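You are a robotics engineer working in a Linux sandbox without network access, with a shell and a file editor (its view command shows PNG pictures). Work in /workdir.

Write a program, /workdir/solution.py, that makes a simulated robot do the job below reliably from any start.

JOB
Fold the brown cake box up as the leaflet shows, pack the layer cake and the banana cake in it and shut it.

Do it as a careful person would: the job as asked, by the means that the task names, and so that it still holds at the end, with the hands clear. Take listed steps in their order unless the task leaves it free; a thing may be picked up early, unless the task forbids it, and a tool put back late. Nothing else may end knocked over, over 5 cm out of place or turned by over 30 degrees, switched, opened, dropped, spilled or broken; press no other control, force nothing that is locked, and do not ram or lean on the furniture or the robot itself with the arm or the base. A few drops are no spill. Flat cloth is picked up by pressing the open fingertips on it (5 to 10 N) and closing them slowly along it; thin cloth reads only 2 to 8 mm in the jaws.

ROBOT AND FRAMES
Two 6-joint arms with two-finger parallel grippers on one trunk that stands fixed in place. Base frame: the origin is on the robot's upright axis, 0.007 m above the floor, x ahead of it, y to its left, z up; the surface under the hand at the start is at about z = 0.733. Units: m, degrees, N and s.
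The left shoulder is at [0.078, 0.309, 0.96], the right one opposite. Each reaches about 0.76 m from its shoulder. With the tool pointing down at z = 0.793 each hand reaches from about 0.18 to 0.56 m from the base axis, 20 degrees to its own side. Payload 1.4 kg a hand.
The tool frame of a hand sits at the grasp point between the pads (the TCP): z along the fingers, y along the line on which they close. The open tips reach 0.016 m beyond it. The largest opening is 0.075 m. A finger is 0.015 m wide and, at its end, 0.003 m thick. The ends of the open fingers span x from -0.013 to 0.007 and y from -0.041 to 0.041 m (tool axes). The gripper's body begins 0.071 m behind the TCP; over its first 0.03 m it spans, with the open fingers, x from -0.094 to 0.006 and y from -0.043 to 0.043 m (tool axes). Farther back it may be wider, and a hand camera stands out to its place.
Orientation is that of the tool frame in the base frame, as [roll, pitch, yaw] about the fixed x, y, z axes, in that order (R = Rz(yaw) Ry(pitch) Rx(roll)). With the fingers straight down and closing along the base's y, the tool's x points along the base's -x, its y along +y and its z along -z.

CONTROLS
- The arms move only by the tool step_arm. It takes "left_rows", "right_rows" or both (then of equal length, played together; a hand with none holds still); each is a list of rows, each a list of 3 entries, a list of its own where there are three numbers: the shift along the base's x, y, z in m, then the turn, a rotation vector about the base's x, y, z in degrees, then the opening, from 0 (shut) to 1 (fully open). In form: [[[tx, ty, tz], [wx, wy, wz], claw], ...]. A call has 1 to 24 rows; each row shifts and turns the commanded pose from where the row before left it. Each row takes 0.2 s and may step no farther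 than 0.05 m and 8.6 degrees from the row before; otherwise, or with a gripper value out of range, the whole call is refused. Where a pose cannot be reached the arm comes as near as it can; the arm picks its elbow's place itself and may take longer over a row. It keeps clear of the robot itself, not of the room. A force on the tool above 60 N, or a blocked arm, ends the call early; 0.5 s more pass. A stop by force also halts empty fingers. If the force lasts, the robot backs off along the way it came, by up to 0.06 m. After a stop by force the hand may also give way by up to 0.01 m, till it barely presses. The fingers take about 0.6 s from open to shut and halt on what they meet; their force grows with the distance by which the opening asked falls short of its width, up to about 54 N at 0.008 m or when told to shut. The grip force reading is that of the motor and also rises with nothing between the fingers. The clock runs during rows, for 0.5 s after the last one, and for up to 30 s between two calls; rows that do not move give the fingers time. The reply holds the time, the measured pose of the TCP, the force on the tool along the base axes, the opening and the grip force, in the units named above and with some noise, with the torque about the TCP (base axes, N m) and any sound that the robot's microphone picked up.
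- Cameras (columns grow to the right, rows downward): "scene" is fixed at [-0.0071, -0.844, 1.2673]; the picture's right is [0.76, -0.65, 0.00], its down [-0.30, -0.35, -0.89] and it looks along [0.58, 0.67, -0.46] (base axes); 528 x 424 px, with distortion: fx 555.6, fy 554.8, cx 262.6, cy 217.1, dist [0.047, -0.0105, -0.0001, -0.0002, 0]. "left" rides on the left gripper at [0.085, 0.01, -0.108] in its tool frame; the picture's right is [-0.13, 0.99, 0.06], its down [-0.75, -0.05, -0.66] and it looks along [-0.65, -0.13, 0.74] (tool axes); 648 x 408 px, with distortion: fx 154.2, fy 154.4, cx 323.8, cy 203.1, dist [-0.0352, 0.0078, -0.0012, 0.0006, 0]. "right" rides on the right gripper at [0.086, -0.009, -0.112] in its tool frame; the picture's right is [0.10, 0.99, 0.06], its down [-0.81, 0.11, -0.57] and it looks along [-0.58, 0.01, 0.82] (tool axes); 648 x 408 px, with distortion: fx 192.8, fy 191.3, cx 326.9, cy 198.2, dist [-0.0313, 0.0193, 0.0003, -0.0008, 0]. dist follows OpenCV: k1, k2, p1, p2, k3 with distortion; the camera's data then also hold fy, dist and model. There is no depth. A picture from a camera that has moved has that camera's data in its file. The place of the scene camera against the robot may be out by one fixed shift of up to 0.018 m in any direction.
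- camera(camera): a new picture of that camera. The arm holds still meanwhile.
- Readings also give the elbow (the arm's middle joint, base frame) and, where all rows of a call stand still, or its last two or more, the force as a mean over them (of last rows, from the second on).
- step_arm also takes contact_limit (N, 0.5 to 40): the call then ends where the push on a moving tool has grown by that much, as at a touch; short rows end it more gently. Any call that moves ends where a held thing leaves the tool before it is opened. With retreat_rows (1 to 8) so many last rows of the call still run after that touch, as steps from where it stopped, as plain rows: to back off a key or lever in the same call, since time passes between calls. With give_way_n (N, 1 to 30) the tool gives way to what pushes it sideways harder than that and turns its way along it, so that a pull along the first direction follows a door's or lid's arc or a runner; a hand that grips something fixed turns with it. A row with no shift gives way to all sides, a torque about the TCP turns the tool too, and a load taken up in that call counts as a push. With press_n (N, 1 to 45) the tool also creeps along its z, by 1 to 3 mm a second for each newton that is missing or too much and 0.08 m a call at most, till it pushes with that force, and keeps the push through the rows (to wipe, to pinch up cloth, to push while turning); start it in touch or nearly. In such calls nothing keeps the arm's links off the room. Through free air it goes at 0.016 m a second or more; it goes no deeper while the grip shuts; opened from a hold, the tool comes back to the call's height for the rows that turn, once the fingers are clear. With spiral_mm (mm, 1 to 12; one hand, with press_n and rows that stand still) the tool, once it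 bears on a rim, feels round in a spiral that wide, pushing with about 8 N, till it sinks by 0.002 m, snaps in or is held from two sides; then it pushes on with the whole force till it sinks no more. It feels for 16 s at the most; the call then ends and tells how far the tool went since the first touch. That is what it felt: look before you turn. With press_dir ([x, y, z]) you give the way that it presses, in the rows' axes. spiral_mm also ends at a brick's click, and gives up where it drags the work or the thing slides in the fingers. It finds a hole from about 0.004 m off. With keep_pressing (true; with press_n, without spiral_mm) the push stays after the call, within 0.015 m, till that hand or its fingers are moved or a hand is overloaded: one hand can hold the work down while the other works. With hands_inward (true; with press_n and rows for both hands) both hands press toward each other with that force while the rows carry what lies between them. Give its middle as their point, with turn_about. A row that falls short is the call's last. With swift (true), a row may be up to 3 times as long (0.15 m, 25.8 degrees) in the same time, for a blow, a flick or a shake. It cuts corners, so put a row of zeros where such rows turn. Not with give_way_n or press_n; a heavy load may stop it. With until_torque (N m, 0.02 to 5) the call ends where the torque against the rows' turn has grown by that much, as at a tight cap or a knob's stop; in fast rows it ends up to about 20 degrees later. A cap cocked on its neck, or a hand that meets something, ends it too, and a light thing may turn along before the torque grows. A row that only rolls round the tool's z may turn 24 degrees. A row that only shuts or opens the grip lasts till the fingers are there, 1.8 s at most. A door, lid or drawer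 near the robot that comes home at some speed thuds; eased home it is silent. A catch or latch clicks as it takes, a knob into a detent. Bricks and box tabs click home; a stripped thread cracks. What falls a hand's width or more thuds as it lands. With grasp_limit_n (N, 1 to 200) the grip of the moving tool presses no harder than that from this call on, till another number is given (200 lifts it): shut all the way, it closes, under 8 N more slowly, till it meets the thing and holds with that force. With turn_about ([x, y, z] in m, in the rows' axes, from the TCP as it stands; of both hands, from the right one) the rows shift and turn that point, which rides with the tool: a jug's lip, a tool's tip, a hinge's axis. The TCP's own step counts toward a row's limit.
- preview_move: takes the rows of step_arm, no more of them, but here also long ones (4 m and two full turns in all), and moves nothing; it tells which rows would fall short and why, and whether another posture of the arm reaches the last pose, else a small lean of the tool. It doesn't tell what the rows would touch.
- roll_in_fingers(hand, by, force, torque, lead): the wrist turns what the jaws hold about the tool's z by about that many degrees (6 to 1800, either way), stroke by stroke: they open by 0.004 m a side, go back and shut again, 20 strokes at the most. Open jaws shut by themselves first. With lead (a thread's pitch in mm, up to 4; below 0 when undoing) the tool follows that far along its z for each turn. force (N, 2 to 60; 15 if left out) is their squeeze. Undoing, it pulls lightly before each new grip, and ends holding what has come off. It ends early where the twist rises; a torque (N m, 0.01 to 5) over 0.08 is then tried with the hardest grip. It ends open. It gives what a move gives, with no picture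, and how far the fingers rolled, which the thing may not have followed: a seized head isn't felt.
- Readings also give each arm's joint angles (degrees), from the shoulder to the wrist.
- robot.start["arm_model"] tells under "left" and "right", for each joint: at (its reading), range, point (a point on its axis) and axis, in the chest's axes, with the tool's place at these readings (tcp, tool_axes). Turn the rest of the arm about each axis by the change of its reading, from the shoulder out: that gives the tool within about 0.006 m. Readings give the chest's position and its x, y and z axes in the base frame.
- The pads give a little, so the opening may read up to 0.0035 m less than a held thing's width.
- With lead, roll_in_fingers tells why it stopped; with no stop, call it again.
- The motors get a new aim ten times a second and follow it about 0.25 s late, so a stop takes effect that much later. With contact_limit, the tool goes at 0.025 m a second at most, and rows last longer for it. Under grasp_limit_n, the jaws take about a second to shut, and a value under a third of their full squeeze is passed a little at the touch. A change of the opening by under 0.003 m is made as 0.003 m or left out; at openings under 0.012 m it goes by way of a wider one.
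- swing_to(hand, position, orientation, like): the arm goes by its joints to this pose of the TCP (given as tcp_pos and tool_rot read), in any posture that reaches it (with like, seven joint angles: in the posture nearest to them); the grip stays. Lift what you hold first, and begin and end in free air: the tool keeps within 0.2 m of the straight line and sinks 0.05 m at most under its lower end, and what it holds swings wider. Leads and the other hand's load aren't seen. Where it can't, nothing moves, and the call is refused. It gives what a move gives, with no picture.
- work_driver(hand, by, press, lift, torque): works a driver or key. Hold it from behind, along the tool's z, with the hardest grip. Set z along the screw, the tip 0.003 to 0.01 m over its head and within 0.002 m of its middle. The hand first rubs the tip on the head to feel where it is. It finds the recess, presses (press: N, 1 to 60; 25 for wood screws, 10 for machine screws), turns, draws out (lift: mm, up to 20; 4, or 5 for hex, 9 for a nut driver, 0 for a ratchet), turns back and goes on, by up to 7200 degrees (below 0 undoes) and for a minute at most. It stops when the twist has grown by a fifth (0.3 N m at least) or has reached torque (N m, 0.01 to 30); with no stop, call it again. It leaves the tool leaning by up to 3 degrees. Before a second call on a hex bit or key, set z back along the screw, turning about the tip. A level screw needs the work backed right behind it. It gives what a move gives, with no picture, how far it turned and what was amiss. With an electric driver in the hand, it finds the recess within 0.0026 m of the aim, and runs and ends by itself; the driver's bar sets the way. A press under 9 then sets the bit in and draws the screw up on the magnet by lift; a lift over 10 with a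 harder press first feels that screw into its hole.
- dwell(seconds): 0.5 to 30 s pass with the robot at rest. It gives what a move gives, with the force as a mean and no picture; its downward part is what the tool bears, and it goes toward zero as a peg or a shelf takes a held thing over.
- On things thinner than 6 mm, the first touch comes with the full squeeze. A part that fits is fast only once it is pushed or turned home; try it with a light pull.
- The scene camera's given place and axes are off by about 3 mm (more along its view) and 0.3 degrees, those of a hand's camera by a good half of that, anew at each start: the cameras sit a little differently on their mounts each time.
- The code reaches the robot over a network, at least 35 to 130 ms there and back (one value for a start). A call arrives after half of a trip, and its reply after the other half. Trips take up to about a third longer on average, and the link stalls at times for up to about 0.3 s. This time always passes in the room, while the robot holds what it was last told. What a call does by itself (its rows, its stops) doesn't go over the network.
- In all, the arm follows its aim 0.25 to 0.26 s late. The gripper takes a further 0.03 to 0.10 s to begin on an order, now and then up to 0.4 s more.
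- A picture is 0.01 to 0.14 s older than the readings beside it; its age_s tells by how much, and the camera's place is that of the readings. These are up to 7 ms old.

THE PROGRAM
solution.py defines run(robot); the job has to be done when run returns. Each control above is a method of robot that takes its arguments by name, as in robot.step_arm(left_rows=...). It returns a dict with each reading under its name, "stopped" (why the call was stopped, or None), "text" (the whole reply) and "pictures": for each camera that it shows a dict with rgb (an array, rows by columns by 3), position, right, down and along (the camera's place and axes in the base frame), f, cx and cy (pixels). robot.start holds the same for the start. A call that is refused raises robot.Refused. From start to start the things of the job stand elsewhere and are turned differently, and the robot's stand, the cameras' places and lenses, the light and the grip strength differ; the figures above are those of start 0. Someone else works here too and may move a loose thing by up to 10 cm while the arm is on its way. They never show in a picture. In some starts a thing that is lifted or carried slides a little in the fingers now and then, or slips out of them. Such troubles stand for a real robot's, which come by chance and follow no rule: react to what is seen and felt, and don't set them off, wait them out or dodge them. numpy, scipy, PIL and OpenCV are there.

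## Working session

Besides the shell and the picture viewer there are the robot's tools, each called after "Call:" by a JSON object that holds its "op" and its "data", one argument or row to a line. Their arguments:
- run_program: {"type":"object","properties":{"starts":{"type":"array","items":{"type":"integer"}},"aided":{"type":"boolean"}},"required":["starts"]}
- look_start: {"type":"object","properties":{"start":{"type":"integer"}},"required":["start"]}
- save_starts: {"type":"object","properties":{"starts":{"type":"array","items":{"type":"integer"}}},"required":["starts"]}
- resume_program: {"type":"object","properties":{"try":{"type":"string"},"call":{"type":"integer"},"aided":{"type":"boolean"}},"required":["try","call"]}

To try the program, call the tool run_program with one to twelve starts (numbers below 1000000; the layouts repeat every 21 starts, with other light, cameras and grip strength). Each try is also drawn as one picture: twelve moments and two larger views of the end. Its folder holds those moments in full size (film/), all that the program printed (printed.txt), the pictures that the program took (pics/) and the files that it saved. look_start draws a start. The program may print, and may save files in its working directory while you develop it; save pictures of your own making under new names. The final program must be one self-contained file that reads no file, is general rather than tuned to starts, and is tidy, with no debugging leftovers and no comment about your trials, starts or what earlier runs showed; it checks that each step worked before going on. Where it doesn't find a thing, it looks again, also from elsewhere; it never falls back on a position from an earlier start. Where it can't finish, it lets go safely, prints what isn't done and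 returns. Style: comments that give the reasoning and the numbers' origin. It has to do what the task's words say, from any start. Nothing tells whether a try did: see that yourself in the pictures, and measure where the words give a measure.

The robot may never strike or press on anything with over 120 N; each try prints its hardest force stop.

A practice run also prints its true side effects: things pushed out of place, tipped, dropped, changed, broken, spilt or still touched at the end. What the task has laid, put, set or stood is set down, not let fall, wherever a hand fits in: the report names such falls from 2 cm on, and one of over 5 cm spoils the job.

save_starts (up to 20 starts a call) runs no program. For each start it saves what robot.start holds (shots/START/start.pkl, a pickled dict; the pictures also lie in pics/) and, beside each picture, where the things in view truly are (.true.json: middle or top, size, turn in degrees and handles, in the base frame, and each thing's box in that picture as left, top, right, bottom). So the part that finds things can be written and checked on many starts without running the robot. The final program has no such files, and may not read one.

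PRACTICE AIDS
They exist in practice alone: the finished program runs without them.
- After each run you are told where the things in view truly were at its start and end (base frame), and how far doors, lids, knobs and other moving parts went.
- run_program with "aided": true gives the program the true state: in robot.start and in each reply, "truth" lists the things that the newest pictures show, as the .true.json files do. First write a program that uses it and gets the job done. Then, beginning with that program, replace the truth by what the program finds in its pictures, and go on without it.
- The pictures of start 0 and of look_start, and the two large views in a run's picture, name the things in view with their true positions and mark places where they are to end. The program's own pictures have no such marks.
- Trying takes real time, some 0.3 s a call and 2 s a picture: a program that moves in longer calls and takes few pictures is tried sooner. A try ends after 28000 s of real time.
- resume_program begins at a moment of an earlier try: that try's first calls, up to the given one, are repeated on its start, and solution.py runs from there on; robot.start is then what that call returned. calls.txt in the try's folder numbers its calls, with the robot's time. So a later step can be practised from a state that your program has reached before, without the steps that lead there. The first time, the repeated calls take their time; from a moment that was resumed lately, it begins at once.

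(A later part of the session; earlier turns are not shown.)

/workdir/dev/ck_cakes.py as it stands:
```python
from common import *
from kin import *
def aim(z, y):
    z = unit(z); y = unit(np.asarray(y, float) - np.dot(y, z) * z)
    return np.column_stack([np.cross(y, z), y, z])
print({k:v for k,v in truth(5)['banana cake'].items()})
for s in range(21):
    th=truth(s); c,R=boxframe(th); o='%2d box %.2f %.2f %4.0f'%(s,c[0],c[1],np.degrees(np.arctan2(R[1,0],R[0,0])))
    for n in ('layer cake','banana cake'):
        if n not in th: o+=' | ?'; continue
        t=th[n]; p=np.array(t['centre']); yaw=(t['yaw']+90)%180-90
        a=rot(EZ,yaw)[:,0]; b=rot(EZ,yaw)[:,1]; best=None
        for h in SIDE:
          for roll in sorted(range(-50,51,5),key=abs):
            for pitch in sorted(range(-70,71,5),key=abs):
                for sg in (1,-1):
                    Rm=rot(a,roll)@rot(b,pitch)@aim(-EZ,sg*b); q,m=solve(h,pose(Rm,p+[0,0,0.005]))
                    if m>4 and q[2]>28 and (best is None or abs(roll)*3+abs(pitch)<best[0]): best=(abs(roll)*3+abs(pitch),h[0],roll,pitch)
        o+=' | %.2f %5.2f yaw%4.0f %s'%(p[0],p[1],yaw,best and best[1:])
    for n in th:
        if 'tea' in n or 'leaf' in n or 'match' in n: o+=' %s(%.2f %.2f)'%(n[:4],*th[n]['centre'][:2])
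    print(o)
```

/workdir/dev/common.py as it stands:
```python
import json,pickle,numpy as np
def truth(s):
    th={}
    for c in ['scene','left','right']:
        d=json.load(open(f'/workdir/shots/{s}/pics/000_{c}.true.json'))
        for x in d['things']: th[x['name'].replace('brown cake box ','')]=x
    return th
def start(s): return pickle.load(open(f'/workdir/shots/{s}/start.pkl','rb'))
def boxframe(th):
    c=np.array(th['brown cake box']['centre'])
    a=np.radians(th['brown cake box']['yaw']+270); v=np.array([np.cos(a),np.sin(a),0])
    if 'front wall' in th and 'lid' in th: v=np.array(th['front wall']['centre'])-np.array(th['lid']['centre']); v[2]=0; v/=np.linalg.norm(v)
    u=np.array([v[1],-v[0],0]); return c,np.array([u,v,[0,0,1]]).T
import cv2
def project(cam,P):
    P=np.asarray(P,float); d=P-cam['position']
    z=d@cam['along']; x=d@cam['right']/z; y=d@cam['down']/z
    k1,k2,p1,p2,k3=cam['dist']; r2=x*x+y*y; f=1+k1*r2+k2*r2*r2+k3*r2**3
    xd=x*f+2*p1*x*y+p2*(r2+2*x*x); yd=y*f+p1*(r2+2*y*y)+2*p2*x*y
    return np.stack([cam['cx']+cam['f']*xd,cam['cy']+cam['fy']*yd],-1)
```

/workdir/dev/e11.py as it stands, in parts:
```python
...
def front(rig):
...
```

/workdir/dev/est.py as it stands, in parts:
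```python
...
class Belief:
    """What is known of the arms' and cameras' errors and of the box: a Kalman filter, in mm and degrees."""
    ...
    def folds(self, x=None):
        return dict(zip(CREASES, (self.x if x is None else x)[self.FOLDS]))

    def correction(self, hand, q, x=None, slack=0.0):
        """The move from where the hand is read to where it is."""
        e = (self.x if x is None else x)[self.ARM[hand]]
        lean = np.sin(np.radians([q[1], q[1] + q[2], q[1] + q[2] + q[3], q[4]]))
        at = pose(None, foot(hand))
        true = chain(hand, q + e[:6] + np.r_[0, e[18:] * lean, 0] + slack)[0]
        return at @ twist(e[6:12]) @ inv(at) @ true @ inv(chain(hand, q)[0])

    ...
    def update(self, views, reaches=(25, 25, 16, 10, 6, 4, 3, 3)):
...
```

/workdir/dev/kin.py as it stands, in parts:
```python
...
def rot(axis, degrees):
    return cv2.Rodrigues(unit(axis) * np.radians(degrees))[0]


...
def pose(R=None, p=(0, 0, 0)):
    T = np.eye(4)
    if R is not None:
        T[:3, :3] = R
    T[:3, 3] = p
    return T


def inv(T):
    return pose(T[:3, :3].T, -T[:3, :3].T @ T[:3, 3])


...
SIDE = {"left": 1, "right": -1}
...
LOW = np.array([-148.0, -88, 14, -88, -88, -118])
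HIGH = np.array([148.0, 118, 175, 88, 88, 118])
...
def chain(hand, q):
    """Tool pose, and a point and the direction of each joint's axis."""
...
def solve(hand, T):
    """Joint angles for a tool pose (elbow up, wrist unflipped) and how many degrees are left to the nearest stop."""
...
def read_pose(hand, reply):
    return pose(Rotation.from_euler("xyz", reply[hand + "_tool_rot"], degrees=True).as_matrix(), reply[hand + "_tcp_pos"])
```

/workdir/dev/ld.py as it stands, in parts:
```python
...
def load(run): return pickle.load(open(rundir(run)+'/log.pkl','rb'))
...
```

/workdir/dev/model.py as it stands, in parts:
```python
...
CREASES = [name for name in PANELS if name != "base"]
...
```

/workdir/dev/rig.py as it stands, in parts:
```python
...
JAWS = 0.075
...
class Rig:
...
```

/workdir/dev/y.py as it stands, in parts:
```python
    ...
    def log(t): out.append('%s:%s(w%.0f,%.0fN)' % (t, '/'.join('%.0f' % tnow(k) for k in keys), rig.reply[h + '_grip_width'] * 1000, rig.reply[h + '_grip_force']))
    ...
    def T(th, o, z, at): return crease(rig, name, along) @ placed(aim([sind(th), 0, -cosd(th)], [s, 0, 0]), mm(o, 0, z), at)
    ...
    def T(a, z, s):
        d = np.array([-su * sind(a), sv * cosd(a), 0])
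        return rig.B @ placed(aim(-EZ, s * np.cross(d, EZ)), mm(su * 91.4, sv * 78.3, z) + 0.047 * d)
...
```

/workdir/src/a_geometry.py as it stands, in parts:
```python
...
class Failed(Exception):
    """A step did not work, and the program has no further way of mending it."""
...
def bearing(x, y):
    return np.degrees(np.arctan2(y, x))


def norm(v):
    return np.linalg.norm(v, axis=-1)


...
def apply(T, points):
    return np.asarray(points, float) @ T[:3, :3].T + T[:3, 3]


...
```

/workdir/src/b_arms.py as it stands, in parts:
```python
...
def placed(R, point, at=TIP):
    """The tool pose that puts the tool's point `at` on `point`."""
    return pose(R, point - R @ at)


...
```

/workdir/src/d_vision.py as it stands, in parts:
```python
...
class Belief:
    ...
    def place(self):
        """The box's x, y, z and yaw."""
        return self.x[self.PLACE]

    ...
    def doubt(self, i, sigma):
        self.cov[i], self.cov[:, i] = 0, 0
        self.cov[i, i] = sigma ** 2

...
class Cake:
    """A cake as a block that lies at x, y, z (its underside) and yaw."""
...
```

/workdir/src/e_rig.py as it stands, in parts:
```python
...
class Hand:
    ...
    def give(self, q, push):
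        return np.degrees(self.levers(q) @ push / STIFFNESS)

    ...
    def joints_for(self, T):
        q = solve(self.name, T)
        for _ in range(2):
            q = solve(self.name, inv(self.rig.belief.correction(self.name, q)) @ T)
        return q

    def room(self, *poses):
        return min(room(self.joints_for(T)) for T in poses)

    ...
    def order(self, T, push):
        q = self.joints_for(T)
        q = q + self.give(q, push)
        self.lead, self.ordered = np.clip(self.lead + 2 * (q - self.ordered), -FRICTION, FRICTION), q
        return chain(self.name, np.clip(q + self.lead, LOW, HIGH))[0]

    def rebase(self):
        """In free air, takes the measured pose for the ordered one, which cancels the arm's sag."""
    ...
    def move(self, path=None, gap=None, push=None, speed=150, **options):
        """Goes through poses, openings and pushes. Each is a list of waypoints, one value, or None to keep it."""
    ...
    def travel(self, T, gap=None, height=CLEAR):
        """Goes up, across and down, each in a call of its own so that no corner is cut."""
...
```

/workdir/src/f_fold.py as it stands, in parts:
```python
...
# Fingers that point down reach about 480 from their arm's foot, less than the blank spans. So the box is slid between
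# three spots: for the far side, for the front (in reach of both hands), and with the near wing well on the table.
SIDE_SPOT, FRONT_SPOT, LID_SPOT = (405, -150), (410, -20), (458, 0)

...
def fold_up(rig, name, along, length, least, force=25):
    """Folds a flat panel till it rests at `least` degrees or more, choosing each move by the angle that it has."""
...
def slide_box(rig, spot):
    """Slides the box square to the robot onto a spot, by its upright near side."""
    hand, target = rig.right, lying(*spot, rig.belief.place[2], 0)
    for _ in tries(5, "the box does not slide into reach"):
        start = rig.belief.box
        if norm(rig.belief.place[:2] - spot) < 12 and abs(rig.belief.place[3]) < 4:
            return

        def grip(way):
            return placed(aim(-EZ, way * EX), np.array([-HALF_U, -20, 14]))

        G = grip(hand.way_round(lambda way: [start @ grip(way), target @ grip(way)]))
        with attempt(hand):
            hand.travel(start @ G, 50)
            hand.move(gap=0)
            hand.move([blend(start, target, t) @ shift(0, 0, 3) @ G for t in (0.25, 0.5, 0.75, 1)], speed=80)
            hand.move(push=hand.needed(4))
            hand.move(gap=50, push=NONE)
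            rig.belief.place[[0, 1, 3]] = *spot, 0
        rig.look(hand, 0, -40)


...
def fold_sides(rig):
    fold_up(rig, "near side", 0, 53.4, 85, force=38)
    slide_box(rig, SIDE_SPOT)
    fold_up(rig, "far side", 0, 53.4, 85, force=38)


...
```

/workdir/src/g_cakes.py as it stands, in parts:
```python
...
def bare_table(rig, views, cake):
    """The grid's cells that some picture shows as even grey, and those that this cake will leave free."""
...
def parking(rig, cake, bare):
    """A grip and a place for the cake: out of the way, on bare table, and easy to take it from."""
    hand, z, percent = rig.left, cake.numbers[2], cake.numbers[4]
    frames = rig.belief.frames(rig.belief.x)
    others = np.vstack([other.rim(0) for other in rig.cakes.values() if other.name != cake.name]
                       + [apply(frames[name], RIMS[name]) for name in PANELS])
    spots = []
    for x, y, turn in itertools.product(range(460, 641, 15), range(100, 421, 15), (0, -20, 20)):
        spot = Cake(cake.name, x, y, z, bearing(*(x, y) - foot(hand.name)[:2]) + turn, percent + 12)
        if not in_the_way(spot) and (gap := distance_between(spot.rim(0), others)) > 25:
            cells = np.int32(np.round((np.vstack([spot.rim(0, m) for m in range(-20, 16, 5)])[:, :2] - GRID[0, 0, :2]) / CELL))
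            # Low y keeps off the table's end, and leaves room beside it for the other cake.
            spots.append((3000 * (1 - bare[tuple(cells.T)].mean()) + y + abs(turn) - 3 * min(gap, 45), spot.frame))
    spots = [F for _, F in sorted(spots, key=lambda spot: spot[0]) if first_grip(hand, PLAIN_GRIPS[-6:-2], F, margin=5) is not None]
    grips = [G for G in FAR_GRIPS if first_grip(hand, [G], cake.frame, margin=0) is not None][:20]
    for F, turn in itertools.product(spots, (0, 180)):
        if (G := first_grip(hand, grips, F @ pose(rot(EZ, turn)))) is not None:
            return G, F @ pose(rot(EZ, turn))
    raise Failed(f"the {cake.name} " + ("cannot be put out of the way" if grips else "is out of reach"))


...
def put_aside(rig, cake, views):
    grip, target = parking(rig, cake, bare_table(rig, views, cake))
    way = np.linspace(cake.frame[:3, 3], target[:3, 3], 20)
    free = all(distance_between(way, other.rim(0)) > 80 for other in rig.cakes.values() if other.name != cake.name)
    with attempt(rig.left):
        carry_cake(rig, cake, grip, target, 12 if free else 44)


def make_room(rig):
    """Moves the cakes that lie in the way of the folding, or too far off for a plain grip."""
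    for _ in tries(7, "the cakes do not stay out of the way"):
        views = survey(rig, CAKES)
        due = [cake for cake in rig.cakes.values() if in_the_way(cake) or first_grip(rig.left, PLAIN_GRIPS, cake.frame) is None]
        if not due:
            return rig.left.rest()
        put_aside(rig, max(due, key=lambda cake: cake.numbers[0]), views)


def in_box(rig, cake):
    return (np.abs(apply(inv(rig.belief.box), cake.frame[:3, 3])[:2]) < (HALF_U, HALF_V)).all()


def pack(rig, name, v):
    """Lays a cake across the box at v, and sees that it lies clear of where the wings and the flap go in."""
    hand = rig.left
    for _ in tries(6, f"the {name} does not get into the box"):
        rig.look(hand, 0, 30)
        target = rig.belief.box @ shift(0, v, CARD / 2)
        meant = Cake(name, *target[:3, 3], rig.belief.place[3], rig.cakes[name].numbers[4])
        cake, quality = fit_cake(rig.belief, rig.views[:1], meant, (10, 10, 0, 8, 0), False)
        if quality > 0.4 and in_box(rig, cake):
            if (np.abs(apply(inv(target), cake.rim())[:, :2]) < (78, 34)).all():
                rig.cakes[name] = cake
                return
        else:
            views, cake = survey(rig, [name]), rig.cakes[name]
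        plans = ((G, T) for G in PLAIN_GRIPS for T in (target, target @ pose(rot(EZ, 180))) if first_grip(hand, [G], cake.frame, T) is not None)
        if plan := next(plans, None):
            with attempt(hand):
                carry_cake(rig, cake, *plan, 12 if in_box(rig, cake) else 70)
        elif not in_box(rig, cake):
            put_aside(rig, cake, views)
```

```bash
cd /workdir/dev; mkdir -p old2; mv e[0-9]*.py x.py y.py rig.py kin.py model.py est.py cal0.py cal1.py ck_cakes.py cmdtrack.py fr.py fric.py old2/; cp harness.py mock.py ck.py b.sh n.sh old2/; df -h /workdir | tail -1; du -sh ../runs
cat > harness.py <<'E'

import pickle, traceback, time, sys, base64, zlib
TK = {'near side':'right side','far side':'left side','near front ear':'right front ear','far front ear':'left front ear','near back ear':'right back ear','far back ear':'left back ear',
      'front':'front wall','top':'wall top','inner':'inner wall','back':'back wall','lid':'lid','near wing':'right lid wing','far wing':'left lid wing','flap':'lid flap'}
SH = {k: ''.join(w[0] for w in k.split()) if ' ' in k else k[:2].upper() for k in TK}
class Rec:
    def __init__(self, robot):
        self.r = robot; self.start = robot.start; self.Refused = robot.Refused
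        self.log = [('start', {}, robot.start)]; self.th = {}; self.see(robot.start)
    def see(self, out):
        self.now = {x['name'].replace('brown cake box ', ''): x for x in out.get('truth', [])}; self.th.update(self.now)
    def __getattr__(self, name):
        def f(**kw):
            out = getattr(self.r, name)(**kw); self.see(out)
            small = dict(out, pictures={k: dict(p, rgb=cv2.imencode('.png', np.asarray(p['rgb']))[1]) for k, p in out.get('pictures', {}).items()})
            self.log.append((name, kw, small))
            for l in out['text'].split('\n'):
                if name != 'camera' and not l.startswith(('left_', 'right_', 'chest', 'time_s', 'stops so')) and 'joints allow' not in l:
                    OUT.append('LEFT' if 'left the tool' in l else '{%d %s}' % (call(), re.sub(r'approached as far as the arm can|\(the readings.*|\(1 is at the shoulder\)', '', l)[:150]))
            return out
        return f
NOTES, OUT, STATES, LOOKS, FIRST, BLOB, REC, RIG, OFF, SHOWN, STEP, LAST, MOCK = [], [], {}, {}, 0, None, None, None, np.zeros(4), {}, 0, 99, False
def call(): return FIRST + len(REC.log) - 1
def f0(a): return ','.join('%.0f' % (x + 0.0) for x in np.round(np.ravel(a)) + 0.0)
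def note(*a):
    NOTES.append('[%d] ' % call() + ' '.join(map(str, (*OUT, *a)))); OUT.clear()
def tplace(th):
    b = th['brown cake box']; yaw = (b['yaw'] + 360) % 360 - 180
    return np.r_[np.array(b['centre']) * 1000, yaw]
def tnow(k): return REC.th.get(TK[k], {}).get('now', 0)
def changes():
    o = ['%s=%.0f' % (SH[k], tnow(k)) for k in TK if abs(tnow(k) - SHOWN.get(k, 0)) > 2.5 and not SHOWN.update({k: tnow(k)})]
    b = REC.th.get('brown cake box')
    if b and (abs(tplace(REC.th) - SHOWN.get('box', 0)) > (6, 6, 3, 3)).any(): SHOWN['box'] = tplace(REC.th); o.append('box' + f0(SHOWN['box']) + (' t%d' % b['tilt'] if b['tilt'] else ''))
    for n in CAKES:
        c = REC.th.get(n)
        if c and abs(np.r_[np.array(c['centre']) * 1000, c['tilt']] - SHOWN.get(n, 0)).max() > 4: SHOWN[n] = np.r_[np.array(c['centre']) * 1000, c['tilt']]; o.append(n[:3] + f0(SHOWN[n]))
    return ' '.join(o)
def save():
    STATES[call()] = pickle.dumps(dict(step=STEP, off=OFF, shown=SHOWN, x=RIG.belief.x, cov=RIG.belief.cov, heard=RIG.heard, cakes={k: c.numbers for k, c in RIG.cakes.items()},
                                       hands=[{k: v for k, v in vars(h).items() if k != 'rig'} for h in RIG.hands]))
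def wrap(owner, name, before=None, after=None):
    get, put = (owner.__getitem__, owner.__setitem__) if isinstance(owner, dict) else (lambda n: getattr(owner, n), lambda n, v: setattr(owner, n, v))
    f = get(name)
    def g(*a, **k):
        if before: before(*a, **k)
        try: r = f(*a, **k)
        except Upset as e:
            if not hasattr(e, 'told'): e.told = 1; OUT.append('UPSET(%s %s@%d)' % (e, name, call()))
            raise
        if after: after(r, *a, **k)
        return r
    put(name, g)
def after_track(ok, rig, views):
    e = f0((rig.belief.place - tplace(REC.th) - OFF)[[0, 1, 3]]) if REC.th else f0(rig.belief.place[[0, 1, 3]])
    prior = dict(zip(CREASES, np.sqrt(np.diag(LOOKS[call()][1]))[54:]))
    bad = ['%s~%.0f' % (SH[k], a) for k, a in rig.belief.folds.items() if (abs(a - tnow(k)) > 2.5 or not REC.th) and prior[k] > 2.5]
    OUT.append('<%d %s%s %s>' % (call(), '' if ok else 'FAIL ', f0(100 * np.array(SHARES)), ' '.join([e] + bad)))
SHARES = []
def before_track(rig, views): SHARES.clear(); LOOKS[call()] = (rig.belief.x.copy(), rig.belief.cov.copy())
def order_check(r, h, T, push):
    q = h.ordered; m = min((q - LOW).min(), (HIGH - q).min()); short = norm(chain(h.name, solve(h.name, inv(RIG.belief.correction(h.name, q)) @ T))[0][:3, 3] - (inv(RIG.belief.correction(h.name, q)) @ T)[:3, 3])
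    if m < -2 or short > 2:
        w = [f.name for f in traceback.extract_stack() if f.name not in ('g', 'order_check', 'rows_for', 'play', 'move', 'settle')][-2:]
        k = 'LIMIT(%s J%d' % ('/'.join(w), 1 + np.minimum(q - LOW, HIGH - q).argmin()); v = max(-m, short)
        old = [o for o in OUT if str(o).startswith(k)]
        for o in old: v = max(v, float(o.split()[-1][:-1])); OUT.remove(o)
        OUT.append('%s %.0f)' % (k, v))
def instrument():
    G = globals()
    wrap(Belief, 'fitted', None, lambda r, *a, **k: SHARES.extend(r[1]))
    wrap(Rig, 'track', before_track, after_track); wrap(Rig, 'look', lambda *a, **k: save()); wrap(Hand, 'order', None, order_check); wrap(Hand, 'play')
    wrap(Rig, 'dwell', None, lambda r, rig, s: s > 2 and REC.th and OUT.append('(%s)' % changes()))
    for o, names in ((Crease, 'stroke stand_up press_over'), (Front, 'swing_up push_up roll_in'),
                     (G, 'hold carry_cake hold_front lift_by_flap stand_back_wall push_lid tuck_flap press_home')):
        for n in names.split(): wrap(o, n, None, lambda r, *a, n=n, **k: OUT.append('%s: %s' % (n, changes())))
    for n in 'fold_up fold_ear slide_box'.split(): wrap(G, n, None, lambda r, *a, n=n, **k: note(changes()))
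    def cal(r, rig):
        if REC.th: OFF[:] = rig.belief.place - tplace(REC.th)
        OUT.append('cal %s off %s' % (f0(100 * np.array(SHARES[-14:])), f0(OFF)))
    wrap(G, 'calibrate', lambda rig: SHARES.clear(), cal)
    def cakefit(r, *a, **k):
        if sys._getframe(2).f_code.co_name == '<genexpr>': return
        c, q = r; t = REC.th.get(c.name); OUT.append('<%d %s q%.0f %s>' % (call(), c.name[:3], 100 * q, f0(np.r_[c.numbers[:2] - OFF[:2] - 1000 * np.array(t['centre'][:2]), (c.numbers[3] - t['yaw'] + 90) % 180 - 90]) if t else f0(c.numbers)))
    wrap(G, 'fit_cake', None, cakefit)
    wrap(G, 'find_cake', lambda *a: LOOKS.update({call(): (RIG.belief.x.copy(), RIG.belief.cov.copy())}), lambda r, b, v, n: r is None and OUT.append('<%d no %s>' % (call(), n[:3])))
    def made(r, rig, robot):
        global RIG; RIG = rig
        if BLOB:
            rig.belief = Belief(ST['x'], ST['cov']); rig.heard = ST['heard']; rig.cakes = {k: Cake(k, *c) for k, c in ST['cakes'].items()}
            for h, v in zip(rig.hands, ST['hands']): vars(h).update(v)
    wrap(Rig, '__init__', None, made)
    def step(i, name, f):
        def g(rig):
            global STEP; STEP = i; save()
            try: f(rig)
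            except Failed as e: note('FAILED', e, changes()); raise
            note(changes(), '#%d done' % i)
        return name, g
    STEPS[:] = [step(i, *s) for i, s in enumerate(STEPS) if STEP <= i <= LAST]
real_run = run
def run(robot):
    global REC, ST, STEP
    REC = Rec(robot)
    if BLOB: ST = pickle.loads(zlib.decompress(base64.b64decode(BLOB))); STEP = ST['step']; OFF[:] = ST['off']; SHOWN.update(ST['shown'])
    instrument()
    try: real_run(REC)
    except Exception:
        e = sys.exc_info(); note('EXC', repr(e[1]), ' < '.join('%s:%d' % (f.name, f.lineno) for f in traceback.extract_tb(e[2])[:0:-1] if f.name != 'g')); print(NOTES[-1][-300:])
    finally:
        note('END', changes(), 'cpu %.0f' % time.process_time())
        if not MOCK: pickle.dump([None] * FIRST + REC.log, open('log.pkl', 'wb')); pickle.dump((STATES, LOOKS), open('states.pkl', 'wb'))
        open('notes.txt', 'w').write('\n'.join(NOTES) + '\n')
E
cat > b.sh <<'E'
#!/bin/bash
# b.sh [final | extra files]: builds solution.py, with the development harness unless "final"
cd /workdir/dev; if [ "$1" = final ]; then cat ../src/[a-y]_*.py; else cat ../src/[a-y]_*.py harness.py $@; fi > ../solution.py; python3 -c "import sys; sys.path.insert(0,'..'); import solution"; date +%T
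E
cat > ck.py <<'E'
"""ck.py RUN CALL [LAST]: writes ckpt.py with the program's last saved state up to that call."""
import sys,glob,pickle,base64,zlib
d=glob.glob('/workdir/runs/%s*'%sys.argv[1])[0]; S=pickle.load(open(d+'/states.pkl','rb'))[0]; c=max(k for k in S if k<=int(sys.argv[2])); print(d,c,'step',pickle.loads(S[c])['step'])
open('/workdir/dev/ckpt.py','w').write('FIRST = %d\nLAST = %s\nBLOB = %r\n'%(c,(sys.argv+['99'])[3],base64.b64encode(zlib.compress(S[c]))))
E
cat > n.sh <<'E'
#!/bin/bash
# n.sh RUN...: the notes of these runs
for r in "$@"; do d=$(ls -d /workdir/runs/$r*); echo "== ${d##*/}"; sed -E 's/ +/ /g' $d/notes.txt; done
E
cat > mock.py <<'E'
"""Kinematics-only stand-in for the robot and its vision, to catch unreachable poses and typos before a real try."""
import sys,os; sys.path.insert(0,'/workdir'); sys.path.insert(0,'/workdir/dev')
from common import *
import solution as S
n=int(sys.argv[1]); th=truth(n)
class Mock:
    class Refused(Exception): pass
    def __init__(s):
        s.start=start(n); s.T={h:S.read_pose(h,s.start) for h in S.SIDE}; s.r=dict(s.start,text='time_s',heard='click',stopped=None,pictures={}); s.lim=200
    def step_arm(s,**kw):
        r=dict(s.r); s.lim=kw.get('grasp_limit_n',s.lim)
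        for h in S.SIDE:
            for t,w,g in kw.get(h+'_rows',[]):
                assert np.linalg.norm(t)<=.05 and np.linalg.norm(w)<=8.6
                s.T[h]=S.pose(S.rot(w,np.linalg.norm(w))@s.T[h][:3,:3],s.T[h][:3,3]+1000*np.array(t)); r[h+'_grip_width']=max(g*0.075,.044 if s.lim==3 else .002)
            q=S.solve(h,s.T[h])-getattr(S.RIG,h).lead; k=-S.SIDE[h]; M=S.chain(h,q-getattr(S.RIG,h).give(q,getattr(S.RIG,h).push))[0]
            r[h+'_joint angles']=[k*q[0],q[1],0,q[2],q[3],90+k*q[4],k*q[5]]; r[h+'_tcp_pos']=M[:3,3]/1000
            r[h+'_tool_rot']=S.Rotation.from_matrix(M[:3,:3]).as_euler('xyz',degrees=True)
        s.r=r; return r
    def dwell(s,**kw): return s.r
    def camera(s,camera): return {'pictures':{},'text':'','stopped':None}
c,R=boxframe(th)
def blank(v): b=S.Belief(); b.place[:]=*c*1000,S.bearing(*R[:2,0]); return b
S.find_blank=blank; S.Rig.view=lambda s,n:s.robot.camera(camera=n)
def fitted(b,v,r=0):
    b=S.Belief(b.x,b.cov); f=b.x[54:]; f[f==88]=95
    for i in range(54,68): b.doubt(i,.1)
    return b,[1]*len(v)
S.Belief.fitted=fitted
S.find_cake=lambda b,v,k:S.RIG.cakes.get(k) or S.Cake(k,*np.array(th[k]['centre'][:2])*1000,b.place[2]-1.5,th[k]['yaw'],th[k]['size'][0]/.00124)
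S.fit_cake=lambda b,v,c,*a:(S.RIG.cakes[c.name],1)
S.bare_table=lambda *a:S.GRID[...,1]<330
S.after_track=lambda *a:0
S.MOCK=True; os.chdir('/tmp'); S.run(Mock()); import re
t=' '.join(S.NOTES); print(n,len(S.REC.log),sum(x[0]=='camera' for x in S.REC.log),t.count('carry_cake:'),*dict.fromkeys(re.findall(r'LIMIT\(.*?\)|UPSET\(.*?\)|cpu \d+',t)),*re.findall(r'<\d+ (\w+ )q100 (\d+,-?\d+)',t) if len(sys.argv)>2 else '')
E
sed -i "s/^def load(run).*/def load(run):\n    log=pickle.load(open(rundir(run)+'\/log.pkl','rb'))\n    for x in log:\n        for p in (x[2].get('pictures',{}).values() if x else []):\n            if p['rgb'].ndim<3: p['rgb']=cv2.imdecode(p['rgb'],1)\n    return log/" ld.py
sed -i "s/^import pickle; log=.*/from ld import load; log=load(sys.argv[1])/" pic.py
./b.sh; time python3 mock.py 5 v
```

```text
/dev/vda        252G  2.4G   79G   3% /
870M	../runs
11:55:36
The box is folded, packed and shut.
5 650 118 4 LIMIT(fold_up/stand_up J4 5) cpu 7 ('ban ', '654,120') ('lay ', '450,303') ('lay ', '625,220') ('lay ', '625,220') ('lay ', '458,-36') ('ban ', '640,115') ('ban ', '640,115') ('ban ', '458,24')
real	0m7.090s
user	0m7.256s
sys	0m0.032s
```

```bash
cd /workdir/dev; seq 0 20 | OMP_NUM_THREADS=1 xargs -P2 -I{} python3 mock.py {} v 2>&1 | grep -v "^The box is" | sed "s/[(']*\(lay\|ban\) ', '/\1/g; s/')//g; s/lay458,-36//; s/ban458,24//"
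```

```text
1 650 118 4 cpu 7 lay576,234 ban528,94 lay640,175 lay640,175  ban640,280 ban640,280 
0 651 118 4 cpu 8 lay714,145 ban474,204 lay640,115 lay640,115  ban625,220 ban625,220 
2 650 118 4 LIMIT(overlook/travel J4 5) LIMIT(fold_up/stand_up J4 19) LIMIT(fold_up/press_over J4 21) LIMIT(fold_up/press_over J3 21) cpu 7 lay713,225 ban480,166 lay640,115 lay640,115  ban640,220 ban640,220 
3 651 118 4 LIMIT(fold_up/stand_up J4 2) cpu 7 lay653,106 ban521,329 lay640,145 lay640,145  ban610,265 ban610,265 
5 650 118 4 LIMIT(fold_up/stand_up J4 5) cpu 7 ban654,120 lay450,303 lay625,220 lay625,220  ban640,115 ban640,115 
4 651 118 4 cpu 8 lay594,111 ban424,81 lay625,115 lay625,115  ban610,220 ban610,220 
6 632 115 3 cpu 6 lay589,227 lay640,115 lay640,115  ban517,452 ban517,452 
7 650 118 4 cpu 7 ban524,162 lay504,298 lay625,220 lay625,220  ban640,115 ban640,115 
8 631 115 3 LIMIT(fold_up/stand_up J4 10) cpu 6 lay562,188 lay640,145 lay640,145  ban583,315 ban583,315 
9 631 115 3 cpu 6 lay627,62 lay595,340 lay595,340  ban616,241 ban616,241 
10 650 118 4 cpu 7 lay583,160 ban528,32 lay625,145 lay625,145  ban640,250 ban640,250 
11 632 115 3 LIMIT(fold_up/stand_up J4 2) cpu 6 ban646,283 lay625,158 lay625,158  ban625,250 ban625,250 
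12 651 118 4 cpu 7 lay547,326 ban537,208 lay625,280 lay625,280  ban625,115 ban625,115 
13 650 118 4 cpu 7 lay660,94 ban524,66 lay640,160 lay640,160  ban625,265 ban625,265 
14 631 115 3 cpu 6 lay476,-13 lay625,115 lay625,115  ban690,215 ban690,215 
15 650 118 4 cpu 7 ban531,154 lay416,7 lay625,220 lay625,220  ban640,115 ban640,115 
16 650 118 4 cpu 7 ban639,100 lay436,25 lay610,220 lay610,220  ban625,115 ban625,115 
17 650 118 4 cpu 7 ban686,274 lay483,110 lay610,220 lay610,220  ban625,115 ban625,115 
18 650 118 4 cpu 7 lay657,47 ban500,139 lay640,115 lay640,115  ban625,220 ban625,220 
19 650 118 4 cpu 7 lay490,-60 ban473,77 lay640,115 lay640,115  ban625,220 ban625,220 
20 650 118 4 cpu 7 ban630,113 lay386,78 lay625,220 lay625,220  ban640,115 ban640,115 
```

```bash
cd /workdir/dev; cat > ed.py <<'E'
def sub(f,*pairs):
    import glob
    p=glob.glob('/workdir/src/%s_*.py'%f)[0] if len(f)==1 else f; s=open(p).read()
    for a,b in zip(pairs[::2],pairs[1::2]):
        assert s.count(a)==1,(s.count(a),a); s=s.replace(a,b)
    open(p,'w').write(s)
def span(f,a,b,new):
    import glob
    p=glob.glob('/workdir/src/%s_*.py'%f)[0]; s=open(p).read(); assert s.count(a)==1,a; i=s.index(a); j=s.index(b,i+1) if b else len(s)
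    open(p,'w').write(s[:i]+new+s[j:])
E
python3 - <<'E'
from ed import *
sub('e','''        q = self.joints_for(T)
        q = q + self.give(q, push)
''','''        q = self.joints_for(T)
        if (q != np.clip(q, LOW, HIGH)).any():  # at a joint's stop the tilt gives way, not the fingertip's place
            tilted = chain(self.name, np.clip(q, LOW, HIGH))[0][:3, :3]
            q = solve(self.name, placed(tilted, apply(chain(self.name, q)[0], self.contact), self.contact))
        q = q + self.give(q, push)
''')
sub('f','''    fold_up(rig, "near side", 0, 53.4, 85, force=38)
''','''    fold_up(rig, "near side", 0, 53.4, 48)
    slide_box(rig, NEAR_SPOT)
    fold_up(rig, "near side", 0, 53.4, 85, force=38)
''','''# three spots: for the far side, for the front (in reach of both hands), and with the near wing well on the table.
SIDE_SPOT, FRONT_SPOT, LID_SPOT = (405, -150), (410, -20), (458, 0)''','''# spots: out where a near crease is well on the table, in for the far ones, and midway between the arms for the front.
NEAR_SPOT, FAR_SPOT, FRONT_SPOT, LID_SPOT = (450, -170), (405, -150), (410, -20), (458, 0)''','slide_box(rig, SIDE_SPOT)','slide_box(rig, FAR_SPOT)',
'hand.travel(start @ G, 50)','hand.travel(start @ G, JAWS)','hand.move(gap=50, push=NONE)','hand.move(gap=60, push=NONE)')
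sub('g','+ y + abs(turn) - 3 * min(gap, 45)','+ 2 * x + y + abs(turn) - 3 * min(gap, 45)','range(460, 641, 15), range(100, 421, 15)','range(580, 641, 10), range(100, 321, 15)')
E
./b.sh; seq 0 20 | OMP_NUM_THREADS=1 xargs -P2 -I{} python3 mock.py {} v 2>&1 | grep -v "^The box is" | sed -E "s/[(']*(lay|ban) ', '/\1/g; s/'\)//g; s/lay458,-36//; s/ban458,24//; s/ (\w+,[0-9]+) \1/ \1/g; s/cpu [0-9]+//"
```

```text
11:57:20
1 663 122 4  lay576,234 ban528,94 lay610,190  ban600,280 
0 664 122 4  lay714,145 ban474,204 lay620,130  ban600,235 
2 663 122 4 LIMIT(fold_up/stand_up J4 19)  lay713,225 ban480,166 lay630,115  ban610,220 
3 664 122 4  lay653,106 ban521,329 lay600,175  ban600,280 
5 663 122 4  ban654,120 lay450,303 lay600,235  ban600,130 
4 664 122 4  lay594,111 ban424,81 lay600,130  ban600,235 
6 644 119 3  lay589,227 lay600,130  ban517,452 
7 662 122 4  ban524,162 lay504,298 lay600,250  ban600,145 
Stopped, because the layer cake cannot be put out of the way. Not done: make room for folding, fold up the sides, fold in the ears, roll and lock the front wall, fold the wings and the flap, raise the back wall and the lid, pack the layer cake, pack the banana cake, shut the box
9 48 16 0 LIMIT(run/let_go J4 6) LIMIT(rest/travel J4 24) 
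8 644 119 3  lay562,188 lay600,175  ban583,315 
10 666 122 4  lay583,160 ban528,32 lay610,145  ban600,250 
11 645 119 3  ban646,283 lay625,158  ban600,250 
12 664 122 4  lay547,326 ban537,208 lay600,280  ban600,130 
13 666 122 4  lay660,94 ban524,66 lay600,175  ban600,280 
14 644 119 3  lay476,-13 lay600,130  ban690,215 
15 662 122 4  ban531,154 lay416,7 lay600,265  ban600,130 
16 663 122 4  ban639,100 lay436,25 lay600,235  ban600,130 
17 663 122 4  ban686,274 lay483,110 lay600,235  ban620,130 
18 664 122 4  lay657,47 ban500,139 lay640,115  ban600,235 
19 663 122 4  lay490,-60 ban473,77 lay600,145  ban600,265 
20 663 122 4  ban630,113 lay386,78 lay600,265  ban600,130 
```

```bash
cd /workdir/dev; python3 - <<'E'
from ed import *
sub('g','''    raise Failed(f"the {cake.name} " + ("cannot be put out of the way" if grips else "is out of reach"))
''','''    return None, None
''','''    grip, target = parking(rig, cake, bare_table(rig, views, cake))
''','''    """Gives whether there was a place for the cake and a way to get it there."""
    grip, target = parking(rig, cake, bare_table(rig, views, cake))
    if grip is None:
        return False
''','''12 if free else 44)
''','''12 if free else 44)
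    return True
''','''        put_aside(rig, max(due, key=lambda cake: cake.numbers[0]), views)
''','''        # The farther one goes first, as it takes up the spare room. If there is none, the other cake has to move over.
        order = sorted(rig.cakes.values(), key=lambda cake: (cake not in due, -cake.numbers[0]))
        if not any(put_aside(rig, cake, views) for cake in order):
            raise Failed("the cakes cannot be put out of the way")
''','''        elif not in_box(rig, cake):
            put_aside(rig, cake, views)
''','''        elif in_box(rig, cake) or not put_aside(rig, cake, views):
            raise Failed(f"the {name} is out of reach")
''')
E
./b.sh; python3 mock.py 9 v
```

```text
11:58:31
The box is folded, packed and shut.
9 666 122 4 cpu 7 ('ban ', '616,241') ('lay ', '627,62') ('lay ', '600,280') ('lay ', '600,280') ('lay ', '458,-36') ('ban ', '610,190') ('ban ', '610,190') ('ban ', '458,24')
```

Call:
{"op": "run_program", "data": {
  "starts": [5,0,7],
  "aided": true
}}

```text
start 5: the program ran to its end; ended at 839 s after 566 calls; force stops 0; side effects: none; picture: runs/043_start5/film.png
truly, at the start (base frame, m): brown cake box middle [0.488, -0.129, 0.746], turned 174.0 degrees; layer cake middle [0.45, 0.303, 0.759], turned 161.0 degrees; brown cake box inside top [0.487, -0.131, 0.747], turned 174.0 degrees; banana cake middle [0.654, 0.12, 0.759], turned 58.0 degrees; brown cake box right side middle [0.37, -0.117, 0.746], turned to 0.0 degrees (shut 90.0, open 0.0); brown cake box right back ear middle [0.36, -0.225, 0.746], turned to 0.0 degrees (shut 90.0, open 0.0); brown cake box right front ear middle [0.381, -0.01, 0.746], turned to -0.0 degrees (shut 90.0, open 0.0); brown cake box right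 lid wing middle [0.36, -0.332, 0.746], turned to 0.0 degrees (shut 90.0, open 0.0); brown cake box back wall middle [0.477, -0.237, 0.746], turned to -0.0 degrees (shut 90.0, open 0.0); brown cake box front wall middle [0.498, -0.021, 0.746], turned to -0.0 degrees (shut 90.0, open 0.0); brown cake box lid middle [0.467, -0.339, 0.746], turned to 0.0 degrees (shut 90.0, open 0.0); brown cake box wall top middle [0.501, 0.008, 0.746], turned to -0.0 degrees (shut 90.0, open 0.0); brown cake box inner wall middle [0.504, 0.038, 0.746], turned to -0.0 degrees (shut 90.0, open 0.0); brown cake box left side middle [0.605, -0.141, 0.746], turned to 0.0 degrees (shut 90.0, open 0.0); brown cake box left back ear middle [0.594, -0.248, 0.746], turned to 0.0 degrees (shut 90.0, open 0.0); brown cake box lid flap middle [0.457, -0.437, 0.746], turned to 0.0 degrees (shut 90.0, open 0.0)
truly, at the end (base frame, m): brown cake box middle [0.417, -0.024, 0.746], turned 180.0 degrees; layer cake middle [0.605, 0.306, 0.759], turned -180.0 degrees; brown cake box inside top [0.417, -0.025, 0.747], turned 180.0 degrees; banana cake middle [0.607, 0.202, 0.759], turned 10.0 degrees; brown cake box lid flap middle [0.414, -0.333, 0.746], turned to 0.0 degrees (shut 90.0, open 0.0); brown cake box right lid wing middle [0.308, -0.237, 0.746], turned to 0.1 degrees (shut 90.0, open 0.0); brown cake box lid middle [0.415, -0.235, 0.746], turned to -0.0 degrees (shut 90.0, open 0.0); brown cake box wall top middle [0.418, 0.055, 0.799], turned to 81.7 degrees (shut 90.0, open 0.0); brown cake box left lid wing middle [0.523, -0.239, 0.746], turned to 0.1 degrees (shut 90.0, open 0.0); brown cake box front wall middle [0.418, 0.058, 0.772], turned to 89.5 degrees (shut 90.0, open 0.0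); brown cake box inner wall middle [0.418, 0.051, 0.774], turned to 97.4 degrees (shut 90.0, open 0.0); brown cake box back wall middle [0.416, -0.132, 0.746], turned to -0.0 degrees (shut 90.0, open 0.0); brown cake box left front ear middle [0.48, 0.054, 0.772], turned to 89.6 degrees (shut 90.0, open 0.0); brown cake box right back ear middle [0.354, -0.101, 0.773], turned to 90.1 degrees (shut 90.0, open 0.0); brown cake box left back ear middle [0.478, -0.102, 0.772], turned to 90.1 degrees (shut 90.0, open 0.0); brown cake box right side middle [0.325, -0.023, 0.772], turned to 88.9 degrees (shut 90.0, open 0.0)
truly, parts that move: brown cake box right side turns from 90 (shut) to 0 (open) degrees: 0 at the start, 0 to 145.1 on the way, 88.9 at the end; brown cake box right back ear turns from 90 (shut) to 0 (open) degrees: 0 at the start, -24.4 to 153.3 on the way, 90.1 at the end; brown cake box right front ear turns from 90 (shut) to 0 (open) degrees: -0 at the start, -24.5 to 148.4 on the way, 89.6 at the end; brown cake box right lid wing turns from 90 (shut) to 0 (open) degrees: 0 at the start, 0 to 0.1 on the way, 0.1 at the end; brown cake box back wall turns from 90 (shut) to 0 (open) degrees: -0 at the start, -0.3 to 0.7 on the way, -0 at the end; brown cake box front wall turns from 90 (shut) to 0 (open) degrees: -0 at the start, -1.8 to 90.6 on the way, 89.5 at the end; brown cake box lid turns from 90 (shut) to 0 (open) degrees: 0 at the start, -0.2 to 0.4 on the way, -0 at the end; brown cake box wall top turns from 90 (shut) to 0 (open) degrees: -0 at the start, -0.1 to 97.9 on the way, 81.7 at the end
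Stopped, because the front wall does not lock. Not done: roll and lock the front wall, fold the wings and the flap, raise the back wall and the lid, pack the layer cake, pack the banana cake, shut the box

start 0: the program ran to its end; ended at 164 s after 122 calls; force stops 0; side effects: none; picture: runs/043_start0/film.png
truly, at the start (base frame, m): brown cake box middle [0.466, -0.208, 0.734], turned -168.0 degrees; layer cake middle [0.714, 0.145, 0.75], turned 99.0 degrees; brown cake box inside top [0.466, -0.21, 0.736], turned -168.0 degrees; banana cake middle [0.474, 0.204, 0.75], turned 91.0 degrees; brown cake box right side middle [0.35, -0.232, 0.734], turned to 0.0 degrees (shut 90.0, open 0.0); brown cake box right front ear middle [0.329, -0.127, 0.734], turned to -0.0 degrees (shut 90.0, open 0.0); brown cake box right back ear middle [0.372, -0.338, 0.734], turned to 0.0 degrees (shut 90.0, open 0.0); brown cake box front wall middle [0.444, -0.102, 0.734], turned to -0.0 degrees (shut 90.0, open 0.0); brown cake box wall top middle [0.438, -0.073, 0.734], turned to -0.0 degrees (shut 90.0, open 0.0); brown cake box back wall middle [0.488, -0.315, 0.734], turned to -0.0 degrees (shut 90.0, open 0.0); brown cake box inner wall middle [0.432, -0.044, 0.734], turned to -0.0 degrees (shut 90.0, open 0.0); brown cake box right lid wing middle [0.404, -0.44, 0.734], turned to 0.0 degrees (shut 90.0, open 0.0); brown cake box left side middle [0.582, -0.185, 0.734], turned to 0.0 degrees (shut 90.0, open 0.0); brown cake box lid middle [0.509, -0.415, 0.734], turned to 0.0 degrees (shut 90.0, open 0.0); brown cake box left front ear middle [0.56, -0.079, 0.734], turned to -0.0 degrees (shut 90.0, open 0.0); brown cake box left back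 ear middle [0.603, -0.29, 0.734], turned to 0.0 degrees (shut 90.0, open 0.0)
truly, at the end (base frame, m): brown cake box middle [0.466, -0.208, 0.734], turned -168.0 degrees; layer cake middle [0.714, 0.145, 0.75], turned 99.0 degrees; brown cake box inside top [0.466, -0.21, 0.736], turned -168.0 degrees; banana cake middle [0.474, 0.204, 0.75], turned 91.0 degrees; brown cake box right lid wing middle [0.404, -0.44, 0.734], turned to 0.0 degrees (shut 90.0, open 0.0); brown cake box right back ear middle [0.372, -0.338, 0.734], turned to 0.0 degrees (shut 90.0, open 0.0); brown cake box lid middle [0.509, -0.415, 0.734], turned to 0.0 degrees (shut 90.0, open 0.0); brown cake box right side middle [0.35, -0.232, 0.734], turned to 0.0 degrees (shut 90.0, open 0.0); brown cake box back wall middle [0.488, -0.315, 0.734], turned to -0.0 degrees (shut 90.0, open 0.0); brown cake box lid flap middle [0.528, -0.512, 0.734], turned to 0.0 degrees (shut 90.0, open 0.0); brown cake box right front ear middle [0.329, -0.127, 0.734], turned to -0.0 degrees (shut 90.0, open 0.0); brown cake box left lid wing middle [0.615, -0.397, 0.734], turned to 0.0 degrees (shut 90.0, open 0.0); brown cake box left back ear middle [0.603, -0.29, 0.734], turned to 0.0 degrees (shut 90.0, open 0.0); brown cake box front wall middle [0.444, -0.102, 0.734], turned to -0.0 degrees (shut 90.0, open 0.0); brown cake box left side middle [0.582, -0.185, 0.734], turned to 0.0 degrees (shut 90.0, open 0.0); brown cake box wall top middle [0.438, -0.073, 0.734], turned to -0.0 degrees (shut 90.0, open 0.0)
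truly, parts that move: brown cake box right side turns from 90 (shut) to 0 (open) degrees: 0 at the start, 0 to 0 on the way, 0 at the end; brown cake box right front ear turns from 90 (shut) to 0 (open) degrees: -0 at the start, -0 to -0 on the way, -0 at the end; brown cake box right back ear turns from 90 (shut) to 0 (open) degrees: 0 at the start, 0 to 0 on the way, 0 at the end; brown cake box front wall turns from 90 (shut) to 0 (open) degrees: -0 at the start, -0 to -0 on the way, -0 at the end; brown cake box wall top turns from 90 (shut) to 0 (open) degrees: -0 at the start, -0 to -0 on the way, -0 at the end; brown cake box back wall turns from 90 (shut) to 0 (open) degrees: -0 at the start, -0 to -0 on the way, -0 at the end; brown cake box inner wall turns from 90 (shut) to 0 (open) degrees: -0 at the start, -0 to -0 on the way, -0 at the end; brown cake box right lid wing turns from 90 (shut) to 0 (open) degrees: 0 at the start, 0 to 0 on the way, 0 at the end
Stopped, because the cakes do not stay out of the way. Not done: make room for folding, fold up the sides, fold in the ears, roll and lock the front wall, fold the wings and the flap, raise the back wall and the lid, pack the layer cake, pack the banana cake, shut the box

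start 7: the program ran to its end; ended at 416 s after 279 calls; force stops 0; side effects: none; picture: runs/043_start7/film.png
truly, at the start (base frame, m): brown cake box middle [0.389, -0.125, 0.747], turned 179.0 degrees; layer cake middle [0.504, 0.298, 0.761], turned 3.0 degrees; brown cake box inside top [0.389, -0.127, 0.749], turned 179.0 degrees; banana cake middle [0.524, 0.162, 0.761], turned 166.0 degrees; brown cake box right side middle [0.271, -0.123, 0.747], turned to -0.0 degrees (shut 90.0, open 0.0); brown cake box right front ear middle [0.274, -0.015, 0.747], turned to -0.0 degrees (shut 90.0, open 0.0); brown cake box right back ear middle [0.269, -0.23, 0.747], turned to 0.0 degrees (shut 90.0, open 0.0); brown cake box front wall middle [0.392, -0.017, 0.747], turned to -0.0 degrees (shut 90.0, open 0.0); brown cake box wall top middle [0.392, 0.013, 0.747], turned to -0.0 degrees (shut 90.0, open 0.0); brown cake box inner wall middle [0.393, 0.042, 0.747], turned to -0.0 degrees (shut 90.0, open 0.0); brown cake box back wall middle [0.387, -0.234, 0.747], turned to -0.0 degrees (shut 90.0, open 0.0); brown cake box right lid wing middle [0.277, -0.337, 0.747], turned to 0.0 degrees (shut 90.0, open 0.0); brown cake box left side middle [0.507, -0.128, 0.747], turned to 0.0 degrees (shut 90.0, open 0.0); brown cake box left front ear middle [0.51, -0.021, 0.747], turned to -0.0 degrees (shut 90.0, open 0.0); brown cake box lid middle [0.384, -0.337, 0.747], turned to 0.0 degrees (shut 90.0, open 0.0); brown cake box left back ear middle [0.505, -0.236, 0.747], turned to 0.0 degrees (shut 90.0, open 0.0)
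truly, at the end (base frame, m): brown cake box middle [0.409, -0.155, 0.748], turned -180.0 degrees; layer cake middle [0.602, 0.309, 0.761], turned 1.0 degrees; brown cake box inside top [0.409, -0.156, 0.749], turned -180.0 degrees; banana cake middle [0.604, 0.204, 0.761], turned -170.0 degrees; brown cake box right lid wing middle [0.303, -0.37, 0.748], turned to 0.1 degrees (shut 90.0, open 0.0); brown cake box lid flap middle [0.411, -0.464, 0.748], turned to 0.0 degrees (shut 90.0, open 0.0); brown cake box lid middle [0.41, -0.366, 0.747], turned to 0.0 degrees (shut 90.0, open 0.0); brown cake box right back ear middle [0.304, -0.259, 0.774], turned to -27.8 degrees (shut 90.0, open 0.0); brown cake box back wall middle [0.41, -0.263, 0.748], turned to -0.0 degrees (shut 90.0, open 0.0); brown cake box left lid wing middle [0.518, -0.369, 0.748], turned to 0.1 degrees (shut 90.0, open 0.0); brown cake box left back ear middle [0.472, -0.232, 0.774], turned to 90.2 degrees (shut 90.0, open 0.0); brown cake box right side middle [0.317, -0.155, 0.774], turned to 88.8 degrees (shut 90.0, open 0.0); brown cake box left side middle [0.501, -0.154, 0.774], turned to 89.2 degrees (shut 90.0, open 0.0); brown cake box inner wall middle [0.409, 0.013, 0.748], turned to 0.0 degrees (shut 90.0, open 0.0); brown cake box right front ear middle [0.303, -0.051, 0.774], turned to -27.7 degrees (shut 90.0, open 0.0); brown cake box wall top middle [0.409, -0.016, 0.748], turned to -0.0 degrees (shut 90.0, open 0.0)
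truly, parts that move: brown cake box right side turns from 90 (shut) to 0 (open) degrees: -0 at the start, -0 to 153 on the way, 88.8 at the end; brown cake box right front ear turns from 90 (shut) to 0 (open) degrees: -0 at the start, -49.1 to -0 on the way, -27.7 at the end; brown cake box right back ear turns from 90 (shut) to 0 (open) degrees: 0 at the start, -49.2 to 0 on the way, -27.8 at the end; brown cake box front wall turns from 90 (shut) to 0 (open) degrees: -0 at the start, -0 to 0.1 on the way, 0 at the end; brown cake box wall top turns from 90 (shut) to 0 (open) degrees: -0 at the start, -0.1 to -0 on the way, -0 at the end; brown cake box inner wall turns from 90 (shut) to 0 (open) degrees: -0 at the start, -0 to 0.1 on the way, 0 at the end; brown cake box back wall turns from 90 (shut) to 0 (open) degrees: -0 at the start, -0.3 to 0.2 on the way, -0 at the end; brown cake box right lid wing turns from 90 (shut) to 0 (open) degrees: 0 at the start, 0 to 0.1 on the way, 0.1 at the end
Stopped, because the near back ear cannot be gripped. Not done: fold in the ears, roll and lock the front wall, fold the wings and the flap, raise the back wall and the lid, pack the layer cake, pack the banana cake, shut the box
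```

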